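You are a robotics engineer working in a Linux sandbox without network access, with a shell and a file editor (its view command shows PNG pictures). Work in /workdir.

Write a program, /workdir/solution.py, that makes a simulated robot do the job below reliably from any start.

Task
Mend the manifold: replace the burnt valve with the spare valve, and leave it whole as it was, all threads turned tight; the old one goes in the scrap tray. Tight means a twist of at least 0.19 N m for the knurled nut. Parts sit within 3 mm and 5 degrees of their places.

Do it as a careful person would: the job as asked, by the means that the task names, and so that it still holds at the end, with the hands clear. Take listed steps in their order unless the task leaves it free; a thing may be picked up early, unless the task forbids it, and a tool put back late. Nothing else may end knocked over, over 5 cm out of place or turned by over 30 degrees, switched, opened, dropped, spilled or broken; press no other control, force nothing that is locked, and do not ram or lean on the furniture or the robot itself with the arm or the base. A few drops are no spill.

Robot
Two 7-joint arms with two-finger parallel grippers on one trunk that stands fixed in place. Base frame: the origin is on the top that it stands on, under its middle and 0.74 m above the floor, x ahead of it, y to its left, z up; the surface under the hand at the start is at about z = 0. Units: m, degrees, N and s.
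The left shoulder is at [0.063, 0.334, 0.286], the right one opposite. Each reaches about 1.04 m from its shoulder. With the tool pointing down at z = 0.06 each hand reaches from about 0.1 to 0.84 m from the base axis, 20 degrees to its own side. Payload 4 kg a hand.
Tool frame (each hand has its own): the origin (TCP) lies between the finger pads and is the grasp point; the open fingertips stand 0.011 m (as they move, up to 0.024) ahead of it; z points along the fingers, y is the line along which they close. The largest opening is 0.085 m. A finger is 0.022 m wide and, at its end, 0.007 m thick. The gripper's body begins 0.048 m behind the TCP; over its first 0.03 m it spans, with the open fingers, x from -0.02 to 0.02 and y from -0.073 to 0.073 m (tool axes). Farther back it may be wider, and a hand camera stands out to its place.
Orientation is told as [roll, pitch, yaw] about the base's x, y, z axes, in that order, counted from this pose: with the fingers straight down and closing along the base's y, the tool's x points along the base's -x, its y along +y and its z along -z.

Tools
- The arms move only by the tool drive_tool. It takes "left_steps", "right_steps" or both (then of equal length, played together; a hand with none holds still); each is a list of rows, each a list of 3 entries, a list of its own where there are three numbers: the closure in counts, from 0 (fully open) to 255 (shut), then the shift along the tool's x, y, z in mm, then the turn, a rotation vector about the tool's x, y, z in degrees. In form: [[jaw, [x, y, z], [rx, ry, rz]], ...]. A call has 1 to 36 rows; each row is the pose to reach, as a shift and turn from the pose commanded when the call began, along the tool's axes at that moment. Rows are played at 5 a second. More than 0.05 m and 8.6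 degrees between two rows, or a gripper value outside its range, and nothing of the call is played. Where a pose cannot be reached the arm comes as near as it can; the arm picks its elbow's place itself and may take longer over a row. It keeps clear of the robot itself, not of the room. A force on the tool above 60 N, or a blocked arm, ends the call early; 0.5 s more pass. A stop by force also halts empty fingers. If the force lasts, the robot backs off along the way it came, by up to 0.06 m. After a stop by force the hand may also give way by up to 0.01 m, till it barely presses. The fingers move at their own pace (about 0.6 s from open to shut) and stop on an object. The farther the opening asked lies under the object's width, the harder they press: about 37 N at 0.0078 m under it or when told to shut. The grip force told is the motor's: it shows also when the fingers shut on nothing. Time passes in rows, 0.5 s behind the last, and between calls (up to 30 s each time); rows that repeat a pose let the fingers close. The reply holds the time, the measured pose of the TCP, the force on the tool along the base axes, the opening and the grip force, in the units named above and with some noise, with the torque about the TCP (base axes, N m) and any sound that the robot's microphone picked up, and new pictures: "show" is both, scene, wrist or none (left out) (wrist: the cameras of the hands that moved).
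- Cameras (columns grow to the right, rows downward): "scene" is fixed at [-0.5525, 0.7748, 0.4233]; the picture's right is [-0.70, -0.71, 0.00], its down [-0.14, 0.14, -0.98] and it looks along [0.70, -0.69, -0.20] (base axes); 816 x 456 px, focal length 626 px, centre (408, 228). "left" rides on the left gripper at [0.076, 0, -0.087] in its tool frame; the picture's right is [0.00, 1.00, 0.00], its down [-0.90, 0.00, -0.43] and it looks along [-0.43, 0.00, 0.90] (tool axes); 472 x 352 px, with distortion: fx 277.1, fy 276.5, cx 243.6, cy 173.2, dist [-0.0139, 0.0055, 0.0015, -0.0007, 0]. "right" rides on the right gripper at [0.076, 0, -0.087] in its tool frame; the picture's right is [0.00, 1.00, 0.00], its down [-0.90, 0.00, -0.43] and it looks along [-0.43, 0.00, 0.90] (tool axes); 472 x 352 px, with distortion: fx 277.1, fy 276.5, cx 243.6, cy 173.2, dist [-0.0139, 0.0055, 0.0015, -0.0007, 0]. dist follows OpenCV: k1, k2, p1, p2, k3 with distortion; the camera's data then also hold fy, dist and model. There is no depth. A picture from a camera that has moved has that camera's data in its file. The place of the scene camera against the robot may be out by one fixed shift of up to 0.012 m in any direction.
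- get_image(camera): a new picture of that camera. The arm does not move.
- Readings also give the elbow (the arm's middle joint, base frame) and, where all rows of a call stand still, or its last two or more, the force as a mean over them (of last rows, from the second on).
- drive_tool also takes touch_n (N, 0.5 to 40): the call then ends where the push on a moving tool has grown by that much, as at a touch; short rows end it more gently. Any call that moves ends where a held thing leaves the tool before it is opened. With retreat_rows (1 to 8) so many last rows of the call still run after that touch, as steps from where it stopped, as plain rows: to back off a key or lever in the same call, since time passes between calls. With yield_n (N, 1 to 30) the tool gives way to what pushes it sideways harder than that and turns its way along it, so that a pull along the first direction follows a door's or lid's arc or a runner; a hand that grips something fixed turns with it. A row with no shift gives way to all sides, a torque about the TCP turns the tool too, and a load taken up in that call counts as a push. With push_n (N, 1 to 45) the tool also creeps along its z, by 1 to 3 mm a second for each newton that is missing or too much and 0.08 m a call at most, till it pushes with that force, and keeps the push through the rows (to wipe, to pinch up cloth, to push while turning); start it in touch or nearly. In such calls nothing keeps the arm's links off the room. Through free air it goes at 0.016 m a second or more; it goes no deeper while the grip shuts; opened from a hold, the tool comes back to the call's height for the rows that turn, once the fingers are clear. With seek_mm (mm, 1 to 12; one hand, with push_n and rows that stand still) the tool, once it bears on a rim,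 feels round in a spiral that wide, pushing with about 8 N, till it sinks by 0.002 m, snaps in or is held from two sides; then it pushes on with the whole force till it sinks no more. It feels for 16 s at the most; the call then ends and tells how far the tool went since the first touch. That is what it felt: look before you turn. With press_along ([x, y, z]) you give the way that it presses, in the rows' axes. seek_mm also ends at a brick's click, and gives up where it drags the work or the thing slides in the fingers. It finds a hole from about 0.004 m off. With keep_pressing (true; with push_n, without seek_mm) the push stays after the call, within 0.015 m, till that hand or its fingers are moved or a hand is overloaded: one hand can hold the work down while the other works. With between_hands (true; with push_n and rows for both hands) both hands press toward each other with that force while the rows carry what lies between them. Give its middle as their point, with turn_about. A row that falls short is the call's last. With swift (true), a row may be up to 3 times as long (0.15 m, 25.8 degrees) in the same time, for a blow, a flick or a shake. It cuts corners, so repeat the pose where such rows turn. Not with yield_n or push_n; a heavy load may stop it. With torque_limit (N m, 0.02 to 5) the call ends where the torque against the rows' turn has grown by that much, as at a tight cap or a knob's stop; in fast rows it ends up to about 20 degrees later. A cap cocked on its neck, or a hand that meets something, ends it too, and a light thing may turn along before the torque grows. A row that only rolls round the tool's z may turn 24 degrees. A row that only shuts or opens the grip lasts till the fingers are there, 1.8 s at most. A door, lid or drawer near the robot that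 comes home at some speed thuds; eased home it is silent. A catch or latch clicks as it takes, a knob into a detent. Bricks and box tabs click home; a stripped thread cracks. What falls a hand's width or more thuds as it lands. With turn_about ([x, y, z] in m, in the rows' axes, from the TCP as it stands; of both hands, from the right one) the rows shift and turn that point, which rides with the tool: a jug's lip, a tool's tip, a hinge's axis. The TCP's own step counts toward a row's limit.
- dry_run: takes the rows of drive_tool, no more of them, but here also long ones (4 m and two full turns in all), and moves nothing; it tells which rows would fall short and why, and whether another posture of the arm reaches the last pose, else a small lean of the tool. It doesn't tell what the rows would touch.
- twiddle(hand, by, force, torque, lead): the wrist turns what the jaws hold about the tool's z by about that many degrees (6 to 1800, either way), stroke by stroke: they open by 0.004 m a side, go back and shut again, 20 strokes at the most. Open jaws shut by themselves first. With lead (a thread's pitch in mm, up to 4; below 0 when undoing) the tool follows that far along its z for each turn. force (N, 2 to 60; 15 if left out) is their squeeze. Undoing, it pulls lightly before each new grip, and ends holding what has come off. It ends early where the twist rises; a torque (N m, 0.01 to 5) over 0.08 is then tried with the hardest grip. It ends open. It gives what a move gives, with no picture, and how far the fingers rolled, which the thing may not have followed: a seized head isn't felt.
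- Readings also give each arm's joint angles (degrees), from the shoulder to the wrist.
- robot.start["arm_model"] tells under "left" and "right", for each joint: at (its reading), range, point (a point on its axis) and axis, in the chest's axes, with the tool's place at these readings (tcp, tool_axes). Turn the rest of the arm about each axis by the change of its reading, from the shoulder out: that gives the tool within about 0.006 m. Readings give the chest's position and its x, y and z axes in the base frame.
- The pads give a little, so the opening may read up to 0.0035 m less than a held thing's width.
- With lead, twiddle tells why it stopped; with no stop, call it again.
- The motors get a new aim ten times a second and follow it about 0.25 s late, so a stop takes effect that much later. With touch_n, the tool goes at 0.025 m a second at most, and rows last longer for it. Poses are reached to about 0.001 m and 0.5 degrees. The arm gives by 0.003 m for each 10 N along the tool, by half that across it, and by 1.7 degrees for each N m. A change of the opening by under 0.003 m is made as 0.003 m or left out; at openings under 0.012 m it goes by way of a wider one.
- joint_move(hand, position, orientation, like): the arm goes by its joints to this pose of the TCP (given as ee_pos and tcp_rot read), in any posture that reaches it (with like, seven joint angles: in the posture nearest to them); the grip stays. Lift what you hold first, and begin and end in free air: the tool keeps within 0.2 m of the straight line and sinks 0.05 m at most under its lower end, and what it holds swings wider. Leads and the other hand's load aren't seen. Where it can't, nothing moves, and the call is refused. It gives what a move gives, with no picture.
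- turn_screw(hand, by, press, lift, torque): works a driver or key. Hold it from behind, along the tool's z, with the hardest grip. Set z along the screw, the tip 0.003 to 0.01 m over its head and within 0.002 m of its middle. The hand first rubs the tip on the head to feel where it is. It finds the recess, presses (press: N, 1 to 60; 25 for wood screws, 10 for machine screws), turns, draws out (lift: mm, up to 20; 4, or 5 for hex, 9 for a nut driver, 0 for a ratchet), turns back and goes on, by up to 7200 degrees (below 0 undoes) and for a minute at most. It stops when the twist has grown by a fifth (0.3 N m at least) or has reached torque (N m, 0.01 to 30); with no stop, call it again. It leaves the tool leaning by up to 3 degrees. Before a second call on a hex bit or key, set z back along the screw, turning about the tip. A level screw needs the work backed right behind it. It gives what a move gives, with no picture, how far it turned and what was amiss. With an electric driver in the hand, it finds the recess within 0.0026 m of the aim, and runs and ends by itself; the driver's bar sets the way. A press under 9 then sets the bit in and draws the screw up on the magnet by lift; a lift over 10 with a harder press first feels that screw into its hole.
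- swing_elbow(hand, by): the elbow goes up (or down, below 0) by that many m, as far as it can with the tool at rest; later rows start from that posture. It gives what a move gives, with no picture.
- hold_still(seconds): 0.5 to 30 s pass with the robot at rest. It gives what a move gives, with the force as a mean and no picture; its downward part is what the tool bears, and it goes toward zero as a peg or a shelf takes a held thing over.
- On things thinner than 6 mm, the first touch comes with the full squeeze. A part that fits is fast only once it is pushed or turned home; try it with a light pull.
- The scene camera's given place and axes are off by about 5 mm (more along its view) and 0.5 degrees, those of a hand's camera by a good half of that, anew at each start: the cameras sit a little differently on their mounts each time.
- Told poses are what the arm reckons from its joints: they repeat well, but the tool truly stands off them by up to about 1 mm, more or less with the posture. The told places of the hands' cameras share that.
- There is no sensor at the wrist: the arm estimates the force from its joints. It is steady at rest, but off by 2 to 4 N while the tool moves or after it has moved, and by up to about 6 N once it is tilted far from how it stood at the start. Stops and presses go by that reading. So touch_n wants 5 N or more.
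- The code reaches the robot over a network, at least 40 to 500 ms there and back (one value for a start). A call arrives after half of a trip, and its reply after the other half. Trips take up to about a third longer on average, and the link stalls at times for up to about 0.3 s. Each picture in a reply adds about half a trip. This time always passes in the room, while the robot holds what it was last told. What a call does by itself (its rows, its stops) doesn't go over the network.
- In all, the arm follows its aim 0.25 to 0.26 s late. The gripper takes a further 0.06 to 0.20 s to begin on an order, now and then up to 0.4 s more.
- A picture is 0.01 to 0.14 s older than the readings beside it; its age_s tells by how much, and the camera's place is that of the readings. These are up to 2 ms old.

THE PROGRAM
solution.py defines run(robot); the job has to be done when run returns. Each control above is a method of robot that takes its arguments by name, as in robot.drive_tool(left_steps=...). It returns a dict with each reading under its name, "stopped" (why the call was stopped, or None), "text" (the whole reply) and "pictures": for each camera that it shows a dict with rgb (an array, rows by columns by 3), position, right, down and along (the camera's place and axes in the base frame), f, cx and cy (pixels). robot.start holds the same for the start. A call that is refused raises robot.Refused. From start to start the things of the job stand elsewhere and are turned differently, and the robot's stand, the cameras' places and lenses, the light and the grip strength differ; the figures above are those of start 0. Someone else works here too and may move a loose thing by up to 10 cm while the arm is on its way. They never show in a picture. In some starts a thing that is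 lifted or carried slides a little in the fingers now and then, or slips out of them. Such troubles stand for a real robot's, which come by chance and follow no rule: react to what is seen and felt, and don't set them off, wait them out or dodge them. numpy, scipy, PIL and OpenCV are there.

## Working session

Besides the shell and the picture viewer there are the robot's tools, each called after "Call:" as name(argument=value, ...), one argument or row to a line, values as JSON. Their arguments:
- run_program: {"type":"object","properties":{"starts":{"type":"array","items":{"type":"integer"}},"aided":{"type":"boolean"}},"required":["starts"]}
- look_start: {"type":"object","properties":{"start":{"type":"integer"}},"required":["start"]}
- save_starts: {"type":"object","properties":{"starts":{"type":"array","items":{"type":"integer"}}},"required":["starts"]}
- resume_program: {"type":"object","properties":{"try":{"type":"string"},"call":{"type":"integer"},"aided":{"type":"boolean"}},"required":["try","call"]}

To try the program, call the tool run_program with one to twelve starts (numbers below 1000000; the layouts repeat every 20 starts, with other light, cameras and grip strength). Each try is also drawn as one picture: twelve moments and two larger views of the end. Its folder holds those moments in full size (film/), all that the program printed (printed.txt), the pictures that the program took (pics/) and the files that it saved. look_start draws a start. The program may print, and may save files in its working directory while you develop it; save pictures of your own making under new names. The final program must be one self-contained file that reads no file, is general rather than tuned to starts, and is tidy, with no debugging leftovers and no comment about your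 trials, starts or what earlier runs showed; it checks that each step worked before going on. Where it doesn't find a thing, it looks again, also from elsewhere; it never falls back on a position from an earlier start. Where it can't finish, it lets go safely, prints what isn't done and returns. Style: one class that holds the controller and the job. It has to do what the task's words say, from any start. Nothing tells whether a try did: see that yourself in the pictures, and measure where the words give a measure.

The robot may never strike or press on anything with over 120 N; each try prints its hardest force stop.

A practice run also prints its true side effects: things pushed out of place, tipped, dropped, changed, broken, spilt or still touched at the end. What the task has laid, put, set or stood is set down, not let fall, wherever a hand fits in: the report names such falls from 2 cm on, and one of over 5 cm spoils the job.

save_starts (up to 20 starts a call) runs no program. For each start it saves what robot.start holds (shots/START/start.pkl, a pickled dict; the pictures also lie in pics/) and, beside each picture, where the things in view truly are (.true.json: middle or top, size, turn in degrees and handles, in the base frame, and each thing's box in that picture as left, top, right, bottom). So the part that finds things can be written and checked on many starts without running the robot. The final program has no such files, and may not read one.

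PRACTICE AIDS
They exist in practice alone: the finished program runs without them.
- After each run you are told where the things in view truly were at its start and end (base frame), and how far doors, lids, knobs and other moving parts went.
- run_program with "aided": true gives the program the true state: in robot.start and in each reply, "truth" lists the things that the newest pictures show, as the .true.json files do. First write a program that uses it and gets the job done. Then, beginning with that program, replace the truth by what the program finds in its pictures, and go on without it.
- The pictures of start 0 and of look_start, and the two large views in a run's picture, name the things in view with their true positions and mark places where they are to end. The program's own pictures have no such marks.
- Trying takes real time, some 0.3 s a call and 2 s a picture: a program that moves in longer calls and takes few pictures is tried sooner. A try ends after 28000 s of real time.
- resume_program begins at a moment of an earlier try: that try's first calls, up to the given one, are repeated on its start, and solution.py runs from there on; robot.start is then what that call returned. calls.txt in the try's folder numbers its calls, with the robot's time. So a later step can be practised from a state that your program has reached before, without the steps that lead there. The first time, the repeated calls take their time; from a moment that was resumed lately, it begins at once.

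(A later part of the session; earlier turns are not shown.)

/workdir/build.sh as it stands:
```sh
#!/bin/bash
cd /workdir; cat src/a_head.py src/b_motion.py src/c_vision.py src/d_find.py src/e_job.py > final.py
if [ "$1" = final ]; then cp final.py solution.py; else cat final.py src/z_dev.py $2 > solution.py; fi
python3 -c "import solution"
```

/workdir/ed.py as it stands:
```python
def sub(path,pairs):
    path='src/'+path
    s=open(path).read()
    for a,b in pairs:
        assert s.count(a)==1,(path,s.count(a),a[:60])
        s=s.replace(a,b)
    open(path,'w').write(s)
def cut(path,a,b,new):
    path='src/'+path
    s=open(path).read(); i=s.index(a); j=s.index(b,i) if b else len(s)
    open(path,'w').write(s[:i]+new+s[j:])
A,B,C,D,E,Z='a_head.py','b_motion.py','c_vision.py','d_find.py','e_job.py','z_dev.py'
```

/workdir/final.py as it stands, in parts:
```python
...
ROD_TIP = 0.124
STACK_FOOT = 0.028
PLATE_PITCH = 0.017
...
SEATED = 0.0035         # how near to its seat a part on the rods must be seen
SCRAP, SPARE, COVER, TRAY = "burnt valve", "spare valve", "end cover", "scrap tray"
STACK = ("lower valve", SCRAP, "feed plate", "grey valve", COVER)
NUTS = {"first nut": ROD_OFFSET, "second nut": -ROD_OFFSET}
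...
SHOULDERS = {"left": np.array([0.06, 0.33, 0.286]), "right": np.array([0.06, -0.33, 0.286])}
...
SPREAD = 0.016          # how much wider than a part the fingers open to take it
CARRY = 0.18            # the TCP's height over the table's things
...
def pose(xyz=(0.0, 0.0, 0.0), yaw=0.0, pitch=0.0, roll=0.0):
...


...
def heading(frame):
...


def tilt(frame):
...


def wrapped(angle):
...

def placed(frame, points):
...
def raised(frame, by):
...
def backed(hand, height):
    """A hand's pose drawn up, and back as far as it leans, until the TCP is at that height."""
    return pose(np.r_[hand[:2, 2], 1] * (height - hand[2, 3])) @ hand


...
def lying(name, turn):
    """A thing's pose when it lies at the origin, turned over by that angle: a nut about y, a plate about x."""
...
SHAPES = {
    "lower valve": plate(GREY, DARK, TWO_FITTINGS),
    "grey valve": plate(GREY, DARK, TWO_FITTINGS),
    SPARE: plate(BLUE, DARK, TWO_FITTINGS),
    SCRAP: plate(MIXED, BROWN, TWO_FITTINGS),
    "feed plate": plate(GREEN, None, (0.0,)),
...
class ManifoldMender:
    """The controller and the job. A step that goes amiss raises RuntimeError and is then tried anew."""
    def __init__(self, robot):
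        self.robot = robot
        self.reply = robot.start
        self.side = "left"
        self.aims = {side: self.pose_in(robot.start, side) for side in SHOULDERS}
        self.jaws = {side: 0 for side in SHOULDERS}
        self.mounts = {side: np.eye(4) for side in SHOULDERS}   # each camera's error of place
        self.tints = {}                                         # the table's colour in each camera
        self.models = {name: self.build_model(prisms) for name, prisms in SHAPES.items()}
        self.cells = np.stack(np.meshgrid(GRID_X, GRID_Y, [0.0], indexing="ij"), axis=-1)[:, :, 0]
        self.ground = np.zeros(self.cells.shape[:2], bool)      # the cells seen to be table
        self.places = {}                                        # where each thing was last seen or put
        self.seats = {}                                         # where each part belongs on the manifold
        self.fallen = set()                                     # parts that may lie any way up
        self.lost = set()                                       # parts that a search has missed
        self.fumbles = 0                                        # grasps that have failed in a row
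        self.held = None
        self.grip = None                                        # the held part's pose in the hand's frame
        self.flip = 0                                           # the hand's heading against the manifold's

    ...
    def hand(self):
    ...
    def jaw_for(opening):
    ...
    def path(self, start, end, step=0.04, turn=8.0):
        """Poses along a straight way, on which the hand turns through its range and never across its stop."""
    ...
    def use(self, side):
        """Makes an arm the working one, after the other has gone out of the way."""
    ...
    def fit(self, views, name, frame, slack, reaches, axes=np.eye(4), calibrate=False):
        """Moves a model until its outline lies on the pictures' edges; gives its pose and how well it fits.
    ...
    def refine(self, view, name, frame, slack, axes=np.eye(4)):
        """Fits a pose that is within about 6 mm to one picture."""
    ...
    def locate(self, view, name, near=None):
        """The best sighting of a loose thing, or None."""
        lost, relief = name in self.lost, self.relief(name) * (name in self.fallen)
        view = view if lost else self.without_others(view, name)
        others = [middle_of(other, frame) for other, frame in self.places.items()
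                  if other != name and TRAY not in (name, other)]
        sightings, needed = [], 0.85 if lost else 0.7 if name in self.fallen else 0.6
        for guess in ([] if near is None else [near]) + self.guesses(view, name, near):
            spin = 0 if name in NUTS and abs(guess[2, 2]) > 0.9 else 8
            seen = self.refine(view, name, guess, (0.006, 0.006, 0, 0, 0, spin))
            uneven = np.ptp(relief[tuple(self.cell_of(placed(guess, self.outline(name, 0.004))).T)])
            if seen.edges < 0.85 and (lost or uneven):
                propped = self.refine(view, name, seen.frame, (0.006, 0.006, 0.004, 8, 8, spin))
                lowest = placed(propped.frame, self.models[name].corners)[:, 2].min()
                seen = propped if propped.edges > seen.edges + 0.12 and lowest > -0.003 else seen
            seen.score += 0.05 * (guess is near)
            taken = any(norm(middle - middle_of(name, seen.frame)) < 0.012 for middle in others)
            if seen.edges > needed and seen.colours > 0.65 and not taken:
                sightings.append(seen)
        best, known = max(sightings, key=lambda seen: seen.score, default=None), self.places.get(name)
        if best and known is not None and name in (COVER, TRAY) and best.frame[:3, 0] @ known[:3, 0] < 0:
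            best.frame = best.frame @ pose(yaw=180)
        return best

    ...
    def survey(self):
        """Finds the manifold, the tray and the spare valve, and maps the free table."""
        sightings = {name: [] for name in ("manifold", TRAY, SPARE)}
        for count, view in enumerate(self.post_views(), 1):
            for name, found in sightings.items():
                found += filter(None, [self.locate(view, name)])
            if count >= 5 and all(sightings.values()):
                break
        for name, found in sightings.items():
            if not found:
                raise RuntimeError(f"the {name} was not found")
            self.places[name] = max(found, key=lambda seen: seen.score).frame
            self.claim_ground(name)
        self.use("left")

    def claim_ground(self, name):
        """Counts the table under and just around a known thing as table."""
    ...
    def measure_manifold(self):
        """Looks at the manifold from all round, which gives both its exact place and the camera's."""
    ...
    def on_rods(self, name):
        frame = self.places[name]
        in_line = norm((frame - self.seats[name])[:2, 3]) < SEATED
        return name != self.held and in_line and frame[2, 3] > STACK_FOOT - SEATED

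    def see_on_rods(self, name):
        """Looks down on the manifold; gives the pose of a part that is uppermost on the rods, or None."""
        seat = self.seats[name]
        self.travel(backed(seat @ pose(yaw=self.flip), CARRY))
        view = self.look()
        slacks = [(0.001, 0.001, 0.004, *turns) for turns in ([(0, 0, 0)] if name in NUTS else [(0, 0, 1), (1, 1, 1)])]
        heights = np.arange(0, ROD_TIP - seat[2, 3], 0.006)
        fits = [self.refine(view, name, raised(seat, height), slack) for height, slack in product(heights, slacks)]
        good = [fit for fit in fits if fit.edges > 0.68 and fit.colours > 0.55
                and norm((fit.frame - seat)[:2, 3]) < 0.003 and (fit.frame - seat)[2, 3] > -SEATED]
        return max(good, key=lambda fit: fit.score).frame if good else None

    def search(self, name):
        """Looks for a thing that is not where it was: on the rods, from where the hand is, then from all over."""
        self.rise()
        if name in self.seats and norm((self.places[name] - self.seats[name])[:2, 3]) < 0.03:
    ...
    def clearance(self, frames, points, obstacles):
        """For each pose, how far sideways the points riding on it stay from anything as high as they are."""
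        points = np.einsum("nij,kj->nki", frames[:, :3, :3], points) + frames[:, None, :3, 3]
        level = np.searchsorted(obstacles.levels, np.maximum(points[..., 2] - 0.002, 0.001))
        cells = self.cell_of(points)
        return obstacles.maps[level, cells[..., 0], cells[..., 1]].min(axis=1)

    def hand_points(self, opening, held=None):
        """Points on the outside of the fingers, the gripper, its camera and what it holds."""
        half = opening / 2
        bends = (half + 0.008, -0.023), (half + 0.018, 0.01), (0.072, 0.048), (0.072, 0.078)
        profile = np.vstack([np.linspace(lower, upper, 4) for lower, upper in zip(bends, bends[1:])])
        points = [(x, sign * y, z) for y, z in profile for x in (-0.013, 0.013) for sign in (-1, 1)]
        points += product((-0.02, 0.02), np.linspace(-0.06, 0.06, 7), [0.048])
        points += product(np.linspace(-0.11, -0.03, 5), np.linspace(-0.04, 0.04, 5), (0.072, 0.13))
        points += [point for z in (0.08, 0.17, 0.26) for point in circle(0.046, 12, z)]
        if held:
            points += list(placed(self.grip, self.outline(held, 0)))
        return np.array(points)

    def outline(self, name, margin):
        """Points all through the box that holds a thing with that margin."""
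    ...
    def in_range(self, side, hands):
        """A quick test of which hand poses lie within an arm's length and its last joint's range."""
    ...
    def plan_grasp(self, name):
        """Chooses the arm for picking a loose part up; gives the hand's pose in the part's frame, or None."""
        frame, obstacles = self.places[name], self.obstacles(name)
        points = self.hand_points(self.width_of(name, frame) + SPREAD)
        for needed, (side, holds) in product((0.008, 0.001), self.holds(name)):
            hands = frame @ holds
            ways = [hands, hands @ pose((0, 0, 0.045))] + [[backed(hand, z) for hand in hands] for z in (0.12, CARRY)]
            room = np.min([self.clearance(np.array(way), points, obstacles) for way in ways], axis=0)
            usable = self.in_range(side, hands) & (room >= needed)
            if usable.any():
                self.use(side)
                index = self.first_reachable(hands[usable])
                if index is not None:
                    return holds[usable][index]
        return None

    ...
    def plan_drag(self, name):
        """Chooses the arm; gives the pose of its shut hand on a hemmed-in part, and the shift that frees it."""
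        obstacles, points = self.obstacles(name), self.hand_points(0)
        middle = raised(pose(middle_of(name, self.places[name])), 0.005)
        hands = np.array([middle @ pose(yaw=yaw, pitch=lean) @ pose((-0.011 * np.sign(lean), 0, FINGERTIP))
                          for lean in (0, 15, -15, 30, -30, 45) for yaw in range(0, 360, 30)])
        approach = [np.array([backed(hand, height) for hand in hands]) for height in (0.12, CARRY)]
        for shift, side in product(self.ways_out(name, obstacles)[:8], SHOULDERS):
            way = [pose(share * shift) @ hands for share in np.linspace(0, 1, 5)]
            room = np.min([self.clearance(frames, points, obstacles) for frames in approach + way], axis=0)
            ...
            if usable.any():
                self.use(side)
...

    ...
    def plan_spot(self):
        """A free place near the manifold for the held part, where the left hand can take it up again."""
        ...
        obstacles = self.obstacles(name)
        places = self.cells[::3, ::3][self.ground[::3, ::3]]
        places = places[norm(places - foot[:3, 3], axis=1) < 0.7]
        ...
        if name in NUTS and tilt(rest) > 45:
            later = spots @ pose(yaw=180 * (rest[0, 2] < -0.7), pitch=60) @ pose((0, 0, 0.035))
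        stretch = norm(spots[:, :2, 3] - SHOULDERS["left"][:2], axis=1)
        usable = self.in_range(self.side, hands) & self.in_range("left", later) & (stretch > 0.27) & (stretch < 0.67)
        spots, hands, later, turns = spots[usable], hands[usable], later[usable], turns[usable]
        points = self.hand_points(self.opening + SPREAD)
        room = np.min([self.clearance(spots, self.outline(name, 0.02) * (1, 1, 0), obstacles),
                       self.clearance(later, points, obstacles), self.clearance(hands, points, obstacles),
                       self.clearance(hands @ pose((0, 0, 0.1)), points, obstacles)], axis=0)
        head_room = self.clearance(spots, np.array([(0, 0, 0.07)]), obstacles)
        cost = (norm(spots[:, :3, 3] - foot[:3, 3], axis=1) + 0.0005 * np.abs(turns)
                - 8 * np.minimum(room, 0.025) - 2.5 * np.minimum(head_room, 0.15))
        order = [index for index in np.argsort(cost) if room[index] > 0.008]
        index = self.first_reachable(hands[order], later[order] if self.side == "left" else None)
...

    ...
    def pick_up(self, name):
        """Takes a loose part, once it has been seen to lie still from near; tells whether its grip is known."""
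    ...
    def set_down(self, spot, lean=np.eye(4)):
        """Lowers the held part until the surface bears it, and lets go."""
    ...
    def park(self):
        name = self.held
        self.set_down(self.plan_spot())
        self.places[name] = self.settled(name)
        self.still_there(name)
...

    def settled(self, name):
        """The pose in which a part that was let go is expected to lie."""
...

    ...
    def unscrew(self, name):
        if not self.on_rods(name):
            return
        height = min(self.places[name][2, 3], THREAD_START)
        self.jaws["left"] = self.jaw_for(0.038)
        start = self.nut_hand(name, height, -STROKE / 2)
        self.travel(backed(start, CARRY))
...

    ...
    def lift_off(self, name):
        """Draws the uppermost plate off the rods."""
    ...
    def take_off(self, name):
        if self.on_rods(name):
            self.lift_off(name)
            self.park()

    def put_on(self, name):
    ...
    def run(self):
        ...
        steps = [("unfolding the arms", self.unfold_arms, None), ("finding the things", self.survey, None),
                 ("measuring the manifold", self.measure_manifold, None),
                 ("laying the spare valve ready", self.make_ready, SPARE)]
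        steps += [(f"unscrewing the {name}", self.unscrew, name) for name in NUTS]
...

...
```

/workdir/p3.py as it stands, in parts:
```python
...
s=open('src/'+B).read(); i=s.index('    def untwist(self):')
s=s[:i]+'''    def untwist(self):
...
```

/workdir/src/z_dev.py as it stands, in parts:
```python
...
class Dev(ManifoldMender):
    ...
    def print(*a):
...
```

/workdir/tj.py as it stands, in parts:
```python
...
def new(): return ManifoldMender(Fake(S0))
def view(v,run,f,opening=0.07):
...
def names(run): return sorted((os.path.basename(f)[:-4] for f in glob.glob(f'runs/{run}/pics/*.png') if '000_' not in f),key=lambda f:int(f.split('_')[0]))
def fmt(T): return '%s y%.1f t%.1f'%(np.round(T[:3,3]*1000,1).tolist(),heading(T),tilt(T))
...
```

```bash
cd /workdir; cp -r src old/src028; cp final.py old/final028.py; python3 - <<'E'
exec(open('ed.py').read())
sub(A,[('''    """A hand's pose drawn up, and back as far as it leans, until the TCP is at that height."""
    return pose(np.r_[hand[:2, 2], 1] * (height - hand[2, 3])) @ hand
''','''    """One or many poses of a hand drawn up, and back as far as it leans, until the TCP is at that height."""
    drawn = hand.copy()
    drawn[..., :2, 3] += hand[..., :2, 2] * (height - hand[..., 2:3, 3])
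    drawn[..., 2, 3] = height
    return drawn
'''),
('''        self.fumbles = 0  ''','''        self.parked = {name: [] for name in SHAPES}             # where each part has been set down so far
        self.fumbles = 0  ''')])
sub(D,[('''        sightings, needed = [], 0.85 if lost else 0.7 if name in self.fallen else 0.6
''','''        sightings, needed = [], 0.85 if lost else 0.7 if name in self.fallen else 0.45 if name == "manifold" else 0.6
'''),
('''        """Finds the manifold, the tray and the spare valve, and maps the free table."""''','''        """Finds the manifold, the tray and the spare valve, maps the free table, and measures the manifold."""'''),
('''            self.claim_ground(name)
        self.use("left")
''','''            self.claim_ground(name)
        self.use("left")
        self.measure_manifold()
'''),
('''        in_line = norm((frame - self.seats[name])[:2, 3]) < SEATED
''','''        in_line = norm((frame - self.seats[name])[:2, 3]) < SEATED and tilt(frame) < 10
'''),
('''        """Looks down on the manifold; gives the pose of a part that is uppermost on the rods, or None."""''',
 '''        """Looks down on the manifold; gives the pose of the part uppermost on the rods or their tips, or None."""'''),
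('''        good = [fit for fit in fits if fit.edges > 0.68 and fit.colours > 0.55
                and norm((fit.frame - seat)[:2, 3]) < 0.003 and (fit.frame - seat)[2, 3] > -SEATED]
''','''        good = [fit for fit in fits if fit.edges > 0.68 and fit.colours > 0.55
                and norm((fit.frame - seat)[:2, 3]) < 0.003 and (fit.frame - seat)[2, 3] > -SEATED]
        if name in self.fallen and name not in NUTS:
            perches = [raised(seat, ROD_TIP - 0.003 - seat[2, 3]) @ pose(roll=roll) for roll in (-30, -10, 10, 30)]
            fits = [self.refine(view, name, perch, (0.003, 0.003, 0.004, 8, 3, 3), seat) for perch in perches]
            good += [fit for fit in fits if fit.edges > 0.85 and fit.colours > 0.65]
'''),
('''    def hand_points(self, opening, held=None):''','''    def room_to_come(self, hands, points, obstacles):
        """For each pose of a hand, the least clearance there and on the way down to it."""
        way = [hands, hands @ pose((0, 0, 0.045)), backed(hands, 0.12), backed(hands, CARRY)]
        return np.min([self.clearance(frames, points, obstacles) for frames in way], axis=0)

    def hand_points(self, opening, held=None):'''),
('''            ways = [hands, hands @ pose((0, 0, 0.045))] + [[backed(hand, z) for hand in hands] for z in (0.12, CARRY)]
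            room = np.min([self.clearance(np.array(way), points, obstacles) for way in ways], axis=0)
            usable = self.in_range(side, hands) & (room >= needed)
''','''            usable = self.in_range(side, hands) & (self.room_to_come(hands, points, obstacles) >= needed)
'''),
('''        approach = [np.array([backed(hand, height) for hand in hands]) for height in (0.12, CARRY)]
''','''        approach = [backed(hands, 0.12), backed(hands, CARRY)]
'''),
('''            later = spots @ pose(yaw=180 * (rest[0, 2] < -0.7), pitch=60) @ pose((0, 0, 0.035))
        stretch = norm(spots[:, :2, 3] - SHOULDERS["left"][:2], axis=1)
        usable = self.in_range(self.side, hands) & self.in_range("left", later) & (stretch > 0.27) & (stretch < 0.67)
        spots, hands, later, turns = spots[usable], hands[usable], later[usable], turns[usable]
        points = self.hand_points(self.opening + SPREAD)
        room = np.min([self.clearance(spots, self.outline(name, 0.02) * (1, 1, 0), obstacles),
                       self.clearance(later, points, obstacles), self.clearance(hands, points, obstacles),
                       self.clearance(hands @ pose((0, 0, 0.1)), points, obstacles)], axis=0)
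        head_room = self.clearance(spots, np.array([(0, 0, 0.07)]), obstacles)
        cost = (norm(spots[:, :3, 3] - foot[:3, 3], axis=1) + 0.0005 * np.abs(turns)
                - 8 * np.minimum(room, 0.025) - 2.5 * np.minimum(head_room, 0.15))
''','''            later = spots @ pose(yaw=180 * (rest[0, 2] < -0.7)) @ pose((0.014, 0, 0.023), pitch=60)
        stretch = norm(spots[:, :2, 3] - SHOULDERS["left"][:2], axis=1)
        room = self.clearance(spots, self.outline(name, 0.02) * (1, 1, 0), obstacles)
        usable = self.in_range(self.side, hands) & self.in_range("left", later) & (stretch > 0.27) & (stretch < 0.67)
        spots, hands, later, turns, room = (each[usable & (room > 0.008)] for each in (spots, hands, later, turns, room))
        points = self.hand_points(self.opening + SPREAD)
        room = np.min([room, *(self.room_to_come(frames, points, obstacles) for frames in (hands, later))], axis=0)
        head_room = self.clearance(spots, np.array([(0, 0, 0.07)]), obstacles)
        repeats = sum(norm((spots - spot)[:, :2, 3], axis=1) < 0.04 for spot in self.parked[name])
        cost = (norm(spots[:, :3, 3] - foot[:3, 3], axis=1) + 0.0005 * np.abs(turns) + 0.1 * repeats
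                - 8 * np.minimum(room, 0.025) - 2.5 * np.minimum(head_room, 0.15))
''')])
sub(E,[('''        self.set_down(self.plan_spot())
''','''        self.parked[name].append(self.plan_spot())
        self.set_down(self.parked[name][-1])
'''),
('''    def settled(self, name):''','''    def clear_away(self, name):
        """Moves a part that has fallen on or against the manifold to a free place."""
        if norm((self.places[name] - self.places["foot"])[:2, 3]) < 0.1 or self.places[name][2, 3] > 0.03:
            self.pick_up(name)
            self.park()

    def settled(self, name):'''),
('''        if not self.on_rods(name):
            return
        height = min(''','''        if not self.on_rods(name):
            return self.clear_away(name)
        height = min('''),
('''        if self.on_rods(name):
            self.lift_off(name)
            self.park()
''','''        if not self.on_rods(name):
            return self.clear_away(name)
        self.lift_off(name)
        self.park()
'''),
('''                 ("measuring the manifold", self.measure_manifold, None),
''','')])
E
./build.sh; awk 'length>120' final.py; cat > a7.py <<'E'
exec(open('tj.py').read())
import time
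run='028_start124'; v=new(); N=names(run)
for f in N[:80]: w=view(v,run,f,0.085)
foot=pose((0.24,-0.05,0),90)
v.places['foot']=foot; v.claim_ground('foot')
v.seats={n:raised(foot,STACK_FOOT+l*PLATE_PITCH) for l,n in enumerate(STACK)}
v.places.update(v.seats); v.places[TRAY]=pose((0.27,0.2,0),90); v.claim_ground(TRAY)
v.first_reachable=lambda h,l=None:0
v.use=lambda s:None
name='second nut'; v.reply=dict(v.reply,left_opening=0.027)
for over in (180,0):
  for i in range(3):
    v.held=name; v.grip=pose((0,0,-0.0265))@lying(name,over); v.places[name]=pose((0.247,-0.284,0))
    t=time.process_time(); s=v.plan_spot(); t=time.process_time()-t; v.parked[name].append(s); v.held=None
    v.places[name]=s; v.places[name]=v.settled(name); g=v.plan_grasp(name)
    print(fmt(s),'%.1fs'%t,fmt(v.places[name]@g))
E
python3 a7.py
```

```text
Traceback (most recent call last):
  File "<stdin>", line 2, in <module>
  File "<string>", line 5, in sub
AssertionError: ('src/a_head.py', 0, '        self.fumbles = 0  ')
Traceback (most recent call last):
  File "/workdir/a7.py", line 15, in <module>
    t=time.process_time(); s=v.plan_spot(); t=time.process_time()-t; v.parked[name].append(s); v.held=None
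                                                                     ^^^^^^^^
AttributeError: 'ManifoldMender' object has no attribute 'parked'. Did you mean: 'park'?
```

```bash
cd /workdir; cat ed.py; grep -n "self.fumbles = 0  " src/*; diff -rq src old/src028; python3 - <<'E'
exec(open('ed.py').read())
sub(A,[('''    """A hand's pose drawn up, and back as far as it leans, until the TCP is at that height."""
    return pose(np.r_[hand[:2, 2], 1] * (height - hand[2, 3])) @ hand
''','''    """One or many poses of a hand drawn up, and back as far as it leans, until the TCP is at that height."""
    drawn = hand.copy()
    drawn[..., :2, 3] += hand[..., :2, 2] * (height - hand[..., 2:3, 3])
    drawn[..., 2, 3] = height
    return drawn
''')])
sub(B,[('''        self.fumbles = 0  ''','''        self.parked = {name: [] for name in SHAPES}             # where each part has been set down so far
        self.fumbles = 0  ''')])
sub(D,[('''        sightings, needed = [], 0.85 if lost else 0.7 if name in self.fallen else 0.6
''','''        sightings, needed = [], 0.85 if lost else 0.7 if name in self.fallen else 0.45 if name == "manifold" else 0.6
'''),
('''        """Finds the manifold, the tray and the spare valve, and maps the free table."""''','''        """Finds the manifold, the tray and the spare valve, maps the free table, and measures the manifold."""'''),
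('''            self.claim_ground(name)
        self.use("left")
''','''            self.claim_ground(name)
        self.use("left")
        self.measure_manifold()
'''),
('''        in_line = norm((frame - self.seats[name])[:2, 3]) < SEATED
''','''        in_line = norm((frame - self.seats[name])[:2, 3]) < SEATED and tilt(frame) < 10
'''),
('''        """Looks down on the manifold; gives the pose of a part that is uppermost on the rods, or None."""''',
 '''        """Looks down on the manifold; gives the pose of the part uppermost on the rods or their tips, or None."""'''),
('''        good = [fit for fit in fits if fit.edges > 0.68 and fit.colours > 0.55
                and norm((fit.frame - seat)[:2, 3]) < 0.003 and (fit.frame - seat)[2, 3] > -SEATED]
''','''        good = [fit for fit in fits if fit.edges > 0.68 and fit.colours > 0.55
                and norm((fit.frame - seat)[:2, 3]) < 0.003 and (fit.frame - seat)[2, 3] > -SEATED]
        if name in self.fallen and name not in NUTS:
            perches = [raised(seat, ROD_TIP - 0.003 - seat[2, 3]) @ pose(roll=roll) for roll in (-30, -10, 10, 30)]
            fits = [self.refine(view, name, perch, (0.003, 0.003, 0.004, 8, 3, 3), seat) for perch in perches]
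            good += [fit for fit in fits if fit.edges > 0.85 and fit.colours > 0.65]
'''),
('''    def hand_points(self, opening, held=None):''','''    def room_to_come(self, hands, points, obstacles):
        """For each pose of a hand, the least clearance there and on the way down to it."""
        way = [hands, hands @ pose((0, 0, 0.045)), backed(hands, 0.12), backed(hands, CARRY)]
        return np.min([self.clearance(frames, points, obstacles) for frames in way], axis=0)

    def hand_points(self, opening, held=None):'''),
('''            ways = [hands, hands @ pose((0, 0, 0.045))] + [[backed(hand, z) for hand in hands] for z in (0.12, CARRY)]
            room = np.min([self.clearance(np.array(way), points, obstacles) for way in ways], axis=0)
            usable = self.in_range(side, hands) & (room >= needed)
''','''            usable = self.in_range(side, hands) & (self.room_to_come(hands, points, obstacles) >= needed)
'''),
('''        approach = [np.array([backed(hand, height) for hand in hands]) for height in (0.12, CARRY)]
''','''        approach = [backed(hands, 0.12), backed(hands, CARRY)]
'''),
('''            later = spots @ pose(yaw=180 * (rest[0, 2] < -0.7), pitch=60) @ pose((0, 0, 0.035))
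        stretch = norm(spots[:, :2, 3] - SHOULDERS["left"][:2], axis=1)
        usable = self.in_range(self.side, hands) & self.in_range("left", later) & (stretch > 0.27) & (stretch < 0.67)
        spots, hands, later, turns = spots[usable], hands[usable], later[usable], turns[usable]
        points = self.hand_points(self.opening + SPREAD)
        room = np.min([self.clearance(spots, self.outline(name, 0.02) * (1, 1, 0), obstacles),
                       self.clearance(later, points, obstacles), self.clearance(hands, points, obstacles),
                       self.clearance(hands @ pose((0, 0, 0.1)), points, obstacles)], axis=0)
        head_room = self.clearance(spots, np.array([(0, 0, 0.07)]), obstacles)
        cost = (norm(spots[:, :3, 3] - foot[:3, 3], axis=1) + 0.0005 * np.abs(turns)
                - 8 * np.minimum(room, 0.025) - 2.5 * np.minimum(head_room, 0.15))
''','''            later = spots @ pose(yaw=180 * (rest[0, 2] < -0.7)) @ pose((0.014, 0, 0.023), pitch=60)
        stretch = norm(spots[:, :2, 3] - SHOULDERS["left"][:2], axis=1)
        room = self.clearance(spots, self.outline(name, 0.02) * (1, 1, 0), obstacles)
        usable = self.in_range(self.side, hands) & self.in_range("left", later) & (stretch > 0.27) & (stretch < 0.67)
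        usable &= room > 0.008
        spots, hands, later, turns, room = (each[usable] for each in (spots, hands, later, turns, room))
        points = self.hand_points(self.opening + SPREAD)
        room = np.min([room, *(self.room_to_come(frames, points, obstacles) for frames in (hands, later))], axis=0)
        head_room = self.clearance(spots, np.array([(0, 0, 0.07)]), obstacles)
        repeats = sum(norm((spots - spot)[:, :2, 3], axis=1) < 0.04 for spot in self.parked[name])
        cost = (norm(spots[:, :3, 3] - foot[:3, 3], axis=1) + 0.0005 * np.abs(turns) + 0.1 * repeats
                - 8 * np.minimum(room, 0.025) - 2.5 * np.minimum(head_room, 0.15))
''')])
sub(E,[('''        self.set_down(self.plan_spot())
''','''        self.parked[name].append(self.plan_spot())
        self.set_down(self.parked[name][-1])
'''),
('''    def settled(self, name):''','''    def clear_away(self, name):
        """Moves a part that has fallen on or against the manifold to a free place."""
        if norm((self.places[name] - self.places["foot"])[:2, 3]) < 0.1 or self.places[name][2, 3] > 0.03:
            self.pick_up(name)
            self.park()

    def settled(self, name):'''),
('''        if not self.on_rods(name):
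            return
        height = min(''','''        if not self.on_rods(name):
            return self.clear_away(name)
        height = min('''),
('''        if self.on_rods(name):
            self.lift_off(name)
            self.park()
''','''        if not self.on_rods(name):
            return self.clear_away(name)
        self.lift_off(name)
        self.park()
'''),
('''                 ("measuring the manifold", self.measure_manifold, None),
''','')])
E
./build.sh; awk 'length>120' final.py; python3 a7.py
```

```text
def sub(path,pairs):
    path='src/'+path
    s=open(path).read()
    for a,b in pairs:
        assert s.count(a)==1,(path,s.count(a),a[:60])
        s=s.replace(a,b)
    open(path,'w').write(s)
def cut(path,a,b,new):
    path='src/'+path
    s=open(path).read(); i=s.index(a); j=s.index(b,i) if b else len(s)
    open(path,'w').write(s[:i]+new+s[j:])
A,B,C,D,E,Z='a_head.py','b_motion.py','c_vision.py','d_find.py','e_job.py','z_dev.py'
src/b_motion.py:21:        self.fumbles = 0                                        # grasps that have failed in a row
[356.0, -46.0, 16.9] y90.0 t180.0 4.0s [356.0, -32.0, 22.8] y90.0 t60.0
[356.0, -106.0, 16.9] y90.0 t180.0 4.2s [356.0, -92.0, 22.8] y90.0 t60.0
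[356.0, -154.0, 16.9] y90.0 t180.0 4.8s [356.0, -140.0, 22.8] y90.0 t60.0
[260.0, -274.0, 0.0] y90.0 t0.0 5.3s [260.0, -274.0, 26.5] y90.0 t0.0
[308.0, -262.0, 0.0] y90.0 t0.0 4.8s [308.0, -262.0, 26.5] y90.0 t0.0
[104.0, -142.0, 0.0] y90.0 t0.0 6.4s [104.0, -142.0, 26.5] y90.0 t0.0
```

```bash
cd /workdir; python3 - <<'E'
exec(open('ed.py').read())
sub(D,[('''        points = np.einsum("nij,kj->nki", frames[:, :3, :3], points) + frames[:, None, :3, 3]
''','''        points = points @ frames[:, :3, :3].transpose(0, 2, 1) + frames[:, None, :3, 3]
'''),('self.cells[::3, ::3][self.ground[::3, ::3]]','self.cells[::4, ::4][self.ground[::4, ::4]]')])
E
./build.sh; python3 a7.py
cat > x6.py <<'E'

# chaos: let parts go right over the rods
import zlib
_drive=ManifoldMender.drive
def chaos_drive(s,frames,jaws=None,**o):
    if not hasattr(s,'rng'):
        s.rng=np.random.default_rng(zlib.crc32(np.asarray(s.robot.start['pictures']['left']['rgb']).tobytes())+SEED); s.drops={}
    n=s.held
    if n and not jaws and not o and s.drops.get(n,0)<(1 if n in NUTS else NP) and 'foot' in s.places and s.rng.random()<(PN if n in NUTS else PP):
        f=s.aim; P=f@s.grip
        if ROD_TIP+0.002<P[2,3]<0.17 and norm((P-s.seats[n])[:2,3])<0.003 and tilt(f)<3:
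            s.drops[n]=s.drops.get(n,0)+1
            r=s.rng
            f=pose((*r.normal(0,SIG,2),r.uniform(ROD_TIP+0.006,0.155)-P[2,3]))@f@pose(yaw=r.normal(0,1),pitch=r.normal(0,3),roll=r.normal(0,3))
            _drive(s,s.path(s.aim,f))
            s.held=None; _drive(s,[f,f,f],[s.jaw_for(s.opening+0.02)]*3); s.places[n]=s.hand@s.grip; s.fallen.add(n)
            r=s.robot.drive_tool(**{s.side+'_steps':[[s.jaws[s.side],[0,0,0],[0,0,0]]]*8},show='both')
            M=s.places['foot']; nm='knurled nut' if n in NUTS else n
            tr=[(np.round(placed(inv(M),np.array(t['centre']))*1000).tolist(),round(wrapped(t['yaw']-180-heading(M))),t['tilt']) for t in r['truth'] if t['name']==nm and 'centre' in t]
            print('CHAOS',n,np.round((inv(M)@s.places[n])[:3,3]*1000).tolist(),'->',tr)
            raise RuntimeError('dropped')
    return _drive(s,frames,jaws,**o)
Dev.drive=chaos_drive
SEED=2; PN=0.3; PP=0.6; NP=1; SIG=0.0015
E
./build.sh dev x6.py
```

```text
[364.0, -50.0, 16.9] y90.0 t180.0 1.1s [364.0, -36.0, 22.8] y90.0 t60.0
[364.0, -98.0, 16.9] y90.0 t180.0 0.8s [364.0, -84.0, 22.8] y90.0 t60.0
[332.0, -274.0, 16.9] y90.0 t180.0 0.9s [332.0, -260.0, 22.8] y90.0 t60.0
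[252.0, -274.0, 0.0] y90.0 t0.0 1.1s [252.0, -274.0, 26.5] y90.0 t0.0
[92.0, -162.0, 0.0] y90.0 t0.0 1.2s [92.0, -162.0, 26.5] y90.0 t0.0
[108.0, -114.0, 0.0] y90.0 t0.0 1.2s [108.0, -114.0, 26.5] y90.0 t0.0
```

Call:
run_program(
  starts=[126,124,129,141,142,143,147,157],
  aided=true,
)

```text
start 126: the program ran to its end; ended at 656 s after 302 calls; force stops 0; side effects: none; picture: runs/029_start126/film.png
truly, at the start (base frame, m): grey valve middle [0.24, -0.111, 0.037], turned -90.0 degrees; spare valve middle [0.189, -0.26, 0.009], turned 149.0 degrees; feed plate middle [0.24, -0.094, 0.07], turned -90.0 degrees; grey valve middle [0.24, -0.111, 0.087], turned -90.0 degrees; end cover middle [0.24, -0.1, 0.104], turned -90.0 degrees; knurled nut middle [0.24, -0.072, 0.12], turned -90.0 degrees; knurled nut middle [0.24, -0.128, 0.12], turned -90.0 degrees; burnt valve middle [0.24, -0.111, 0.053], turned -90.0 degrees; scrap tray top [0.27, 0.15, 0.004], turned -90.0 degrees; valve leaflet middle [0.505, -0.026, 0.133], turned -73.0 degrees; scrap tray middle [0.27, 0.15, 0.015], turned -90.0 degrees
truly, at the end (base frame, m): grey valve middle [0.24, -0.111, 0.037], turned -91.0 degrees; spare valve middle [0.331, -0.109, 0.02], turned 89.0 degrees; feed plate middle [0.332, 0.325, 0.009], turned -90.0 degrees; grey valve middle [0.139, -0.012, 0.009], turned -90.0 degrees; end cover middle [0.348, -0.178, 0.008], turned -90.0 degrees; knurled nut middle [0.092, -0.144, 0.009], turned 134.0 degrees; knurled nut middle [0.347, -0.273, 0.009], turned 135.0 degrees; burnt valve middle [0.272, 0.147, 0.013], turned -90.0 degrees; scrap tray top [0.27, 0.15, 0.004], turned -90.0 degrees; valve leaflet middle [0.506, -0.025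, 0.133], turned -73.0 degrees; scrap tray middle [0.27, 0.15, 0.015], turned -90.0 degrees
245 spare valve slipped out of the fingers.
299 Setback: there is no room to set the spare valve down.
302 Not done: fitting the spare valve, fitting the feed plate, fitting the

start 124: the program ran to its end; ended at 1271 s after 594 calls; force stops 0; side effects: none; picture: runs/029_start124/film.png
truly, at the start (base frame, m): grey valve middle [0.24, -0.061, 0.037], turned -90.0 degrees; spare valve middle [0.185, -0.271, 0.009], turned 85.0 degrees; feed plate middle [0.24, -0.044, 0.07], turned -90.0 degrees; grey valve middle [0.24, -0.061, 0.087], turned -90.0 degrees; end cover middle [0.24, -0.05, 0.104], turned -90.0 degrees; knurled nut middle [0.24, -0.022, 0.12], turned -90.0 degrees; knurled nut middle [0.24, -0.078, 0.12], turned -90.0 degrees; burnt valve middle [0.24, -0.061, 0.053], turned -90.0 degrees; scrap tray top [0.27, 0.2, 0.004], turned -90.0 degrees; valve leaflet middle [0.55, -0.107, 0.133], turned -90.0 degrees; scrap tray middle [0.27, 0.2, 0.015], turned -90.0 degrees
truly, at the end (base frame, m): grey valve middle [0.24, -0.061, 0.037], turned -90.0 degrees; spare valve middle [0.239, -0.061, 0.054], turned -90.0 degrees; feed plate middle [0.24, -0.045, 0.071], turned -90.0 degrees; grey valve middle [0.24, -0.062, 0.126], turned -93.0 degrees; end cover middle [0.346, 0.03, 0.008], turned -90.0 degrees; knurled nut middle [0.107, -0.13, 0.009], turned 135.0 degrees; knurled nut middle [0.363, -0.066, 0.009], turned 135.0 degrees; burnt valve middle [0.27, 0.198, 0.013], turned -90.0 degrees; scrap tray top [0.27, 0.2, 0.004], turned -90.0 degrees; valve leaflet middle [0.55, -0.107, 0.133], turned -90.0 degrees;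 scrap tray middle [0.27, 0.2, 0.015], turned -90.0 degrees
291 grey valve does not lie still.
594 Not done: fitting the grey valve, fitting the end cover, screwing on t

start 129: the program ran to its end; ended at 722 s after 383 calls; force stops 0; side effects: none; picture: runs/029_start129/film.png
truly, at the start (base frame, m): grey valve middle [0.19, -0.161, 0.037], turned -90.0 degrees; spare valve middle [0.234, -0.307, 0.009], turned -39.0 degrees; feed plate middle [0.19, -0.144, 0.07], turned -90.0 degrees; grey valve middle [0.19, -0.161, 0.087], turned -90.0 degrees; end cover middle [0.19, -0.15, 0.104], turned -90.0 degrees; knurled nut middle [0.19, -0.122, 0.12], turned -90.0 degrees; knurled nut middle [0.19, -0.178, 0.12], turned -90.0 degrees; burnt valve middle [0.19, -0.161, 0.053], turned -90.0 degrees; scrap tray top [0.22, 0.1, 0.004], turned -90.0 degrees; valve leaflet middle [0.55, -0.141, 0.133], turned -96.0 degrees
truly, at the end (base frame, m): grey valve middle [0.19, -0.16, 0.037], turned -90.0 degrees; spare valve middle [0.19, -0.16, 0.054], turned -91.0 degrees; feed plate middle [0.349, 0.12, 0.009], turned -90.0 degrees; grey valve middle [0.337, -0.285, 0.009], turned -60.0 degrees; end cover middle [0.059, -0.148, 0.008], turned -90.0 degrees; knurled nut middle [0.332, -0.036, 0.009], turned 16.0 degrees; knurled nut middle [0.332, -0.147, 0.009], turned 16.0 degrees; burnt valve middle [0.219, 0.098, 0.013], turned -90.0 degrees; scrap tray top [0.22, 0.1, 0.004], turned -90.0 degrees; scrap tray middle [0.22, 0.1, 0.015], turned -90.0 degrees; valve leaflet middle [0.55, -0.141, 0.133], turned -96.0 degrees
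303 hand did not get where it was sent.
383 Not done: fitting the feed plate, fitting the grey valve, fitting the

start 141: the program ran to its end; ended at 4010 s after 1532 calls; force stops 0; side effects: valve nut on the floor; picture: runs/029_start141/film.png
truly, at the start (base frame, m): grey valve middle [0.24, -0.06, 0.037], turned -90.0 degrees; spare valve middle [0.233, -0.268, 0.009], turned 7.0 degrees; feed plate middle [0.24, -0.044, 0.07], turned -90.0 degrees; grey valve middle [0.24, -0.061, 0.087], turned -90.0 degrees; end cover middle [0.24, -0.05, 0.104], turned -90.0 degrees; knurled nut middle [0.24, -0.022, 0.12], turned -90.0 degrees; knurled nut middle [0.24, -0.078, 0.12], turned -90.0 degrees; burnt valve middle [0.24, -0.06, 0.053], turned -90.0 degrees; scrap tray top [0.27, 0.2, 0.004], turned -90.0 degrees; scrap tray middle [0.27, 0.2, 0.015], turned -90.0 degrees; valve leaflet middle [0.586, -0.107, 0.133], turned -81.0 degrees
truly, at the end (base frame, m): grey valve middle [0.24, -0.061, 0.037], turned -90.0 degrees; spare valve middle [0.24, -0.061, 0.053], turned -90.0 degrees; feed plate middle [0.24, -0.044, 0.07], turned -90.0 degrees; grey valve middle [0.24, -0.061, 0.087], turned -90.0 degrees; end cover middle [0.239, -0.05, 0.104], turned -90.0 degrees; knurled nut middle [0.24, -0.022, 0.12], turned 112.0 degrees
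95 second nut lies where no hand can get at it.
715 second nut was not found.
845 second nut does not lie still.
1532 Not done: screwing on the second nut.

start 142: the program ran to its end; ended at 1087 s after 579 calls; force stops 0; side effects: none; picture: runs/029_start142/film.png
truly, at the start (base frame, m): grey valve middle [0.24, -0.161, 0.037], turned -90.0 degrees; spare valve middle [0.224, -0.343, 0.009], turned -28.0 degrees; feed plate middle [0.24, -0.144, 0.07], turned -90.0 degrees; grey valve middle [0.24, -0.161, 0.087], turned -90.0 degrees; end cover middle [0.24, -0.15, 0.104], turned -90.0 degrees; knurled nut middle [0.24, -0.122, 0.12], turned -90.0 degrees; knurled nut middle [0.24, -0.178, 0.12], turned -90.0 degrees; burnt valve middle [0.24, -0.161, 0.053], turned -90.0 degrees; valve leaflet middle [0.533, -0.007, 0.133], turned -91.0 degrees
truly, at the end (base frame, m): grey valve middle [0.24, -0.161, 0.037], turned -90.0 degrees; spare valve middle [0.24, -0.161, 0.053], turned -90.0 degrees; feed plate middle [0.24, -0.145, 0.07], turned -90.0 degrees; grey valve middle [0.24, -0.161, 0.087], turned -90.0 degrees; end cover middle [0.24, -0.151, 0.104], turned -90.0 degrees; knurled nut middle [0.24, -0.122, 0.12], turned -32.0 degrees; knurled nut middle [0.101, -0.279, 0.014], turned 13.0 degrees; burnt valve middle [0.268, 0.103, 0.013], turned 90.0 degrees; scrap tray top [0.27, 0.109, 0.004], turned -89.0 degrees; valve leaflet middle [0.533, -0.007, 0.133], turned -91.0 degrees
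49 first nut slipped out of the fingers.
238 grey valve slipped out of the fingers.
457 second nut lies where no hand can get at it.
527 hand did not get where it was sent.
579 Not done: screwing on the second nut.

start 143: the program ran to its end; ended at 2131 s after 672 calls; force stops 0; side effects: none; picture: runs/029_start143/film.png
truly, at the start (base frame, m): grey valve middle [0.19, -0.061, 0.037], turned -90.0 degrees; spare valve middle [0.288, -0.257, 0.009], turned -108.0 degrees; feed plate middle [0.19, -0.044, 0.07], turned -90.0 degrees; grey valve middle [0.19, -0.061, 0.087], turned -90.0 degrees; end cover middle [0.19, -0.05, 0.104], turned -90.0 degrees; knurled nut middle [0.19, -0.022, 0.12], turned -90.0 degrees; knurled nut middle [0.19, -0.078, 0.12], turned -90.0 degrees; burnt valve middle [0.19, -0.061, 0.053], turned -90.0 degrees; scrap tray top [0.22, 0.2, 0.004], turned -90.0 degrees; valve leaflet middle [0.473, 0.071, 0.133], turned -86.0 degrees; scrap tray middle [0.22, 0.2, 0.015], turned -90.0 degrees
truly, at the end (base frame, m): grey valve middle [0.19, -0.06, 0.037], turned -90.0 degrees; spare valve middle [0.191, -0.06, 0.054], turned -90.0 degrees; feed plate middle [0.19, -0.044, 0.071], turned -90.0 degrees; grey valve middle [0.19, -0.06, 0.088], turned -90.0 degrees; end cover middle [-0.064, -0.178, 0.008], turned 150.0 degrees; knurled nut middle [0.187, -0.242, 0.009], turned 45.0 degrees; knurled nut middle [0.06, -0.162, 0.009], turned 45.0 degrees; burnt valve middle [0.227, 0.187, 0.013], turned 90.0 degrees; scrap tray top [0.22, 0.2, 0.004], turned -90.0 degrees; valve leaflet middle [0.473, 0.071, 0.133], turned -86.0 degrees; scrap tray middle [0.22, 0.2, 0.015], turned -90.0 degrees
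164 feed plate slipped out of the fingers.
235 spare valve slipped out of the fingers.
333 grey valve slipped out of the fingers.
413 end cover was not found.
547 Setback: something is in the way under the end cover.
672 Not done: fitting the end cover, screwing on the first nut, screwing o

start 147: the program ran to its end; ended at 764 s after 545 calls; force stops 0; side effects: none; picture: runs/029_start147/film.png
truly, at the start (base frame, m): grey valve middle [0.24, -0.061, 0.037], turned -90.0 degrees; spare valve middle [0.143, -0.213, 0.009], turned 22.0 degrees; feed plate middle [0.24, -0.044, 0.07], turned -90.0 degrees; grey valve middle [0.24, -0.061, 0.087], turned -90.0 degrees; end cover middle [0.24, -0.05, 0.104], turned -90.0 degrees; knurled nut middle [0.24, -0.022, 0.12], turned -90.0 degrees; knurled nut middle [0.24, -0.078, 0.12], turned -90.0 degrees; burnt valve middle [0.24, -0.061, 0.053], turned -90.0 degrees; scrap tray top [0.27, 0.2, 0.004], turned -90.0 degrees; valve leaflet middle [0.575, -0.088, 0.133], turned -85.0 degrees; scrap tray middle [0.27, 0.2, 0.015], turned -90.0 degrees
truly, at the end (base frame, m): grey valve middle [0.24, -0.061, 0.037], turned -90.0 degrees; spare valve middle [0.327, -0.07, 0.017], turned 91.0 degrees; feed plate middle [0.139, 0.019, 0.009], turned -90.0 degrees; grey valve middle [0.348, -0.27, 0.009], turned -90.0 degrees; end cover middle [0.364, -0.051, 0.008], turned -89.0 degrees; knurled nut middle [0.268, -0.275, 0.009], turned 134.0 degrees; knurled nut middle [0.107, -0.133, 0.009], turned 137.0 degrees; burnt valve middle [0.27, 0.201, 0.013], turned -90.0 degrees; scrap tray top [0.27, 0.2, 0.004], turned -90.0 degrees; valve leaflet middle [0.575, -0.088, 0.133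], turned -85.0 degrees; scrap tray middle [0.27, 0.2, 0.015], turned -90.0 degrees
131 end cover was not found.
302 Setback: there is no room to set the spare valve down.
545 Not done: fitting the spare valve, fitting the feed plate, fitting the

start 157: the program ran to its end; ended at 495 s after 188 calls; force stops 0; side effects: none; picture: runs/029_start157/film.png
truly, at the start (base frame, m): grey valve middle [0.24, 0.039, 0.037], turned -90.0 degrees; spare valve middle [0.156, -0.162, 0.009], turned -15.0 degrees; feed plate middle [0.24, 0.056, 0.07], turned -90.0 degrees; grey valve middle [0.24, 0.039, 0.087], turned -90.0 degrees; end cover middle [0.24, 0.05, 0.104], turned -90.0 degrees; knurled nut middle [0.24, 0.078, 0.12], turned -90.0 degrees; knurled nut middle [0.24, 0.022, 0.12], turned -90.0 degrees; burnt valve middle [0.24, 0.039, 0.053], turned -90.0 degrees; scrap tray top [0.27, 0.3, 0.004], turned -90.0 degrees; valve leaflet middle [0.589, 0.149, 0.133], turned -103.0 degrees; scrap tray middle [0.27, 0.3, 0.015], turned -90.0 degrees
truly, at the end (base frame, m): grey valve middle [0.24, 0.039, 0.037], turned -90.0 degrees; spare valve middle [0.156, -0.162, 0.009], turned -15.0 degrees; feed plate middle [0.335, 0.073, 0.017], turned -126.0 degrees; grey valve middle [0.364, 0.003, 0.009], turned -91.0 degrees; end cover middle [0.123, 0.063, 0.008], turned -90.0 degrees; knurled nut middle [0.348, -0.145, 0.009], turned -14.0 degrees; knurled nut middle [0.363, 0.128, 0.009], turned 38.0 degrees; burnt valve middle [0.24, 0.039, 0.054], turned -90.0 degrees; scrap tray top [0.27, 0.3, 0.004], turned -90.0 degrees; scrap tray middle [0.27, 0.3, 0.015], turned -90.0 degrees; valve leaflet middle [0.589, 0.149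, 0.133], turned -103.0 degrees
172 feed plate lies where no hand can get at it.
188 Not done: taking off the feed plate, scrapping the burnt valve, fittin
```

```bash
cd /workdir; cat ev.sh sl.sh; for s in 126 124 129 141 142 143 147 157; do echo "== $s"; grep -h "CHAOS" runs/029_start$s/log.txt | cut -c13-120; done
```

```text
#!/bin/bash
# events only, with call numbers
awk -v a=$2 -v b=$3 '/^[0-9]/{n=$1;next} n>=a&&n<=b{print n,$0}' runs/$1/log.txt | sed -E 's/ +/ /g; s/, /,/g; s/ dyaw 0.0//; s/ (valve|plate|nut|cover)//' | cut -c1-${4:-130}
#!/bin/bash
# sl.sh run from to : compact log
awk -v a=$2 -v b=$3 '/^[0-9]/{n=$1} n>=a&&n<=b' runs/$1/log.txt | sed -E 's/F \[[^]]*\] //; s/\{.show.: .wrist.\}/PIC/; s/, /,/g; s/every row is in reach/ok/' | cut -c1-${4:-150}
== 126
end cover [5.0, 1.0, 154.0] -> [([19.0, 78.0, 8.0], -10, 180)]
spare valve [-2.0, -3.0, 143.0] -> [([-39.0, -177.0, 9.0], 18, 180)]
== 124
burnt valve [0.0, -2.0, 133.0] -> [([-10.0, 0.0, 54.0], 0, 0)]
feed plate [2.0, -2.0, 152.0] -> [([6.0, 1.0, 71.0], 0, 0)]
grey valve [1.0, 1.0, 138.0] -> [([-10.0, 0.0, 37.0], 0, 0), ([-11.0, 0.0, 126.0], -3, 15)]
== 129
burnt valve [-1.0, -2.0, 147.0] -> [([-27.0, -18.0, 54.0], -86, 0)]
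spare valve [1.0, -1.0, 139.0] -> [([-10.0, 0.0, 54.0], -1, 0)]
feed plate [-3.0, 0.0, 148.0] -> [([10.0, 85.0, 18.0], -45, 14)]
== 141
second nut [-30.0, 1.0, 139.0] -> [([-175.0, -127.0, 9.0], -135, 0), ([-30.0, 2.0, 128.0], 14, 28)]
grey valve [-2.0, 2.0, 152.0] -> [([-11.0, -0.0, 37.0], 1, 0), ([13.0, 93.0, 9.0], -26, 180)]
spare valve [3.0, 1.0, 131.0] -> [([-11.0, -0.0, 54.0], 1, 0)]
feed plate [-1.0, -2.0, 138.0] -> [([6.0, -1.0, 71.0], 0, 0)]
end cover [-0.0, -2.0, 141.0] -> [([-1.0, -0.0, 104.0], 1, 0)]
first nut [30.0, -1.0, 148.0] -> [([150.0, -69.0, 9.0], 122, 0), ([-1222.0, -126.0, -726.0], 173, 90)]
== 142
end cover [-0.0, -4.0, 135.0] -> [([49.0, -120.0, 8.0], 5, 0)]
grey valve [-1.0, -1.0, 134.0] -> [([-11.0, 1.0, 37.0], 0, 0), ([-11.0, 1.0, 88.0], 0, 0)]
first nut [30.0, 1.0, 131.0] -> [([124.0, -39.0, 14.0], 117, 90), ([-11.0, 150.0, 9.0], 136, 0)]
second nut [-29.0, 1.0, 152.0] -> [([28.0, 1.0, 120.0], 58, 0), ([-128.0, 140.0, 14.0], 103, 90)]
== 143
first nut [27.0, -0.0, 134.0] -> [([28.0, 0.0, 126.0], -116, 0), ([-28.0, 0.0, 120.0], 0, 0)]
feed plate [-1.0, -2.0, 132.0] -> [([6.0, -1.0, 71.0], 0, 0)]
burnt valve [2.0, -0.0, 144.0] -> [([-10.0, 0.0, 54.0], 0, 0)]
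spare valve [1.0, 3.0, 149.0] -> [([-8.0, 135.0, 9.0], -18, 0)]
grey valve [-1.0, -1.0, 134.0] -> [([-10.0, 0.0, 37.0], 0, 0), ([-10.0, 0.0, 88.0], 0, 0)]
end cover [-2.0, -1.0, 143.0] -> [([2.0, -9.0, 125.0], 17, 15)]
== 147
end cover [-2.0, -0.0, 155.0] -> [([-2.0, 9.0, 125.0], 16, 15)]
grey valve [-1.0, 2.0, 131.0] -> [([-11.0, -0.0, 37.0], -1, 0), ([-11.0, -1.0, 88.0], -1, 0)]
feed plate [0.0, 2.0, 153.0] -> [([3.0, 11.0, 127.0], 17, 15)]
spare valve [2.0, 3.0, 131.0] -> [([-15.0, 97.0, 17.0], -51, 161)]
== 157
second nut [-28.0, -0.0, 144.0] -> [([-195.0, -108.0, 9.0], 76, 0), ([-28.0, 0.0, 126.0], -118, 0)]
grey valve [0.0, -1.0, 143.0] -> [([-11.0, 0.0, 37.0], 0, 0), ([-11.0, 0.0, 88.0], 0, 0)]
feed plate [5.0, -4.0, 148.0] -> [([23.0, -95.0, 17.0], -36, 28)]
```

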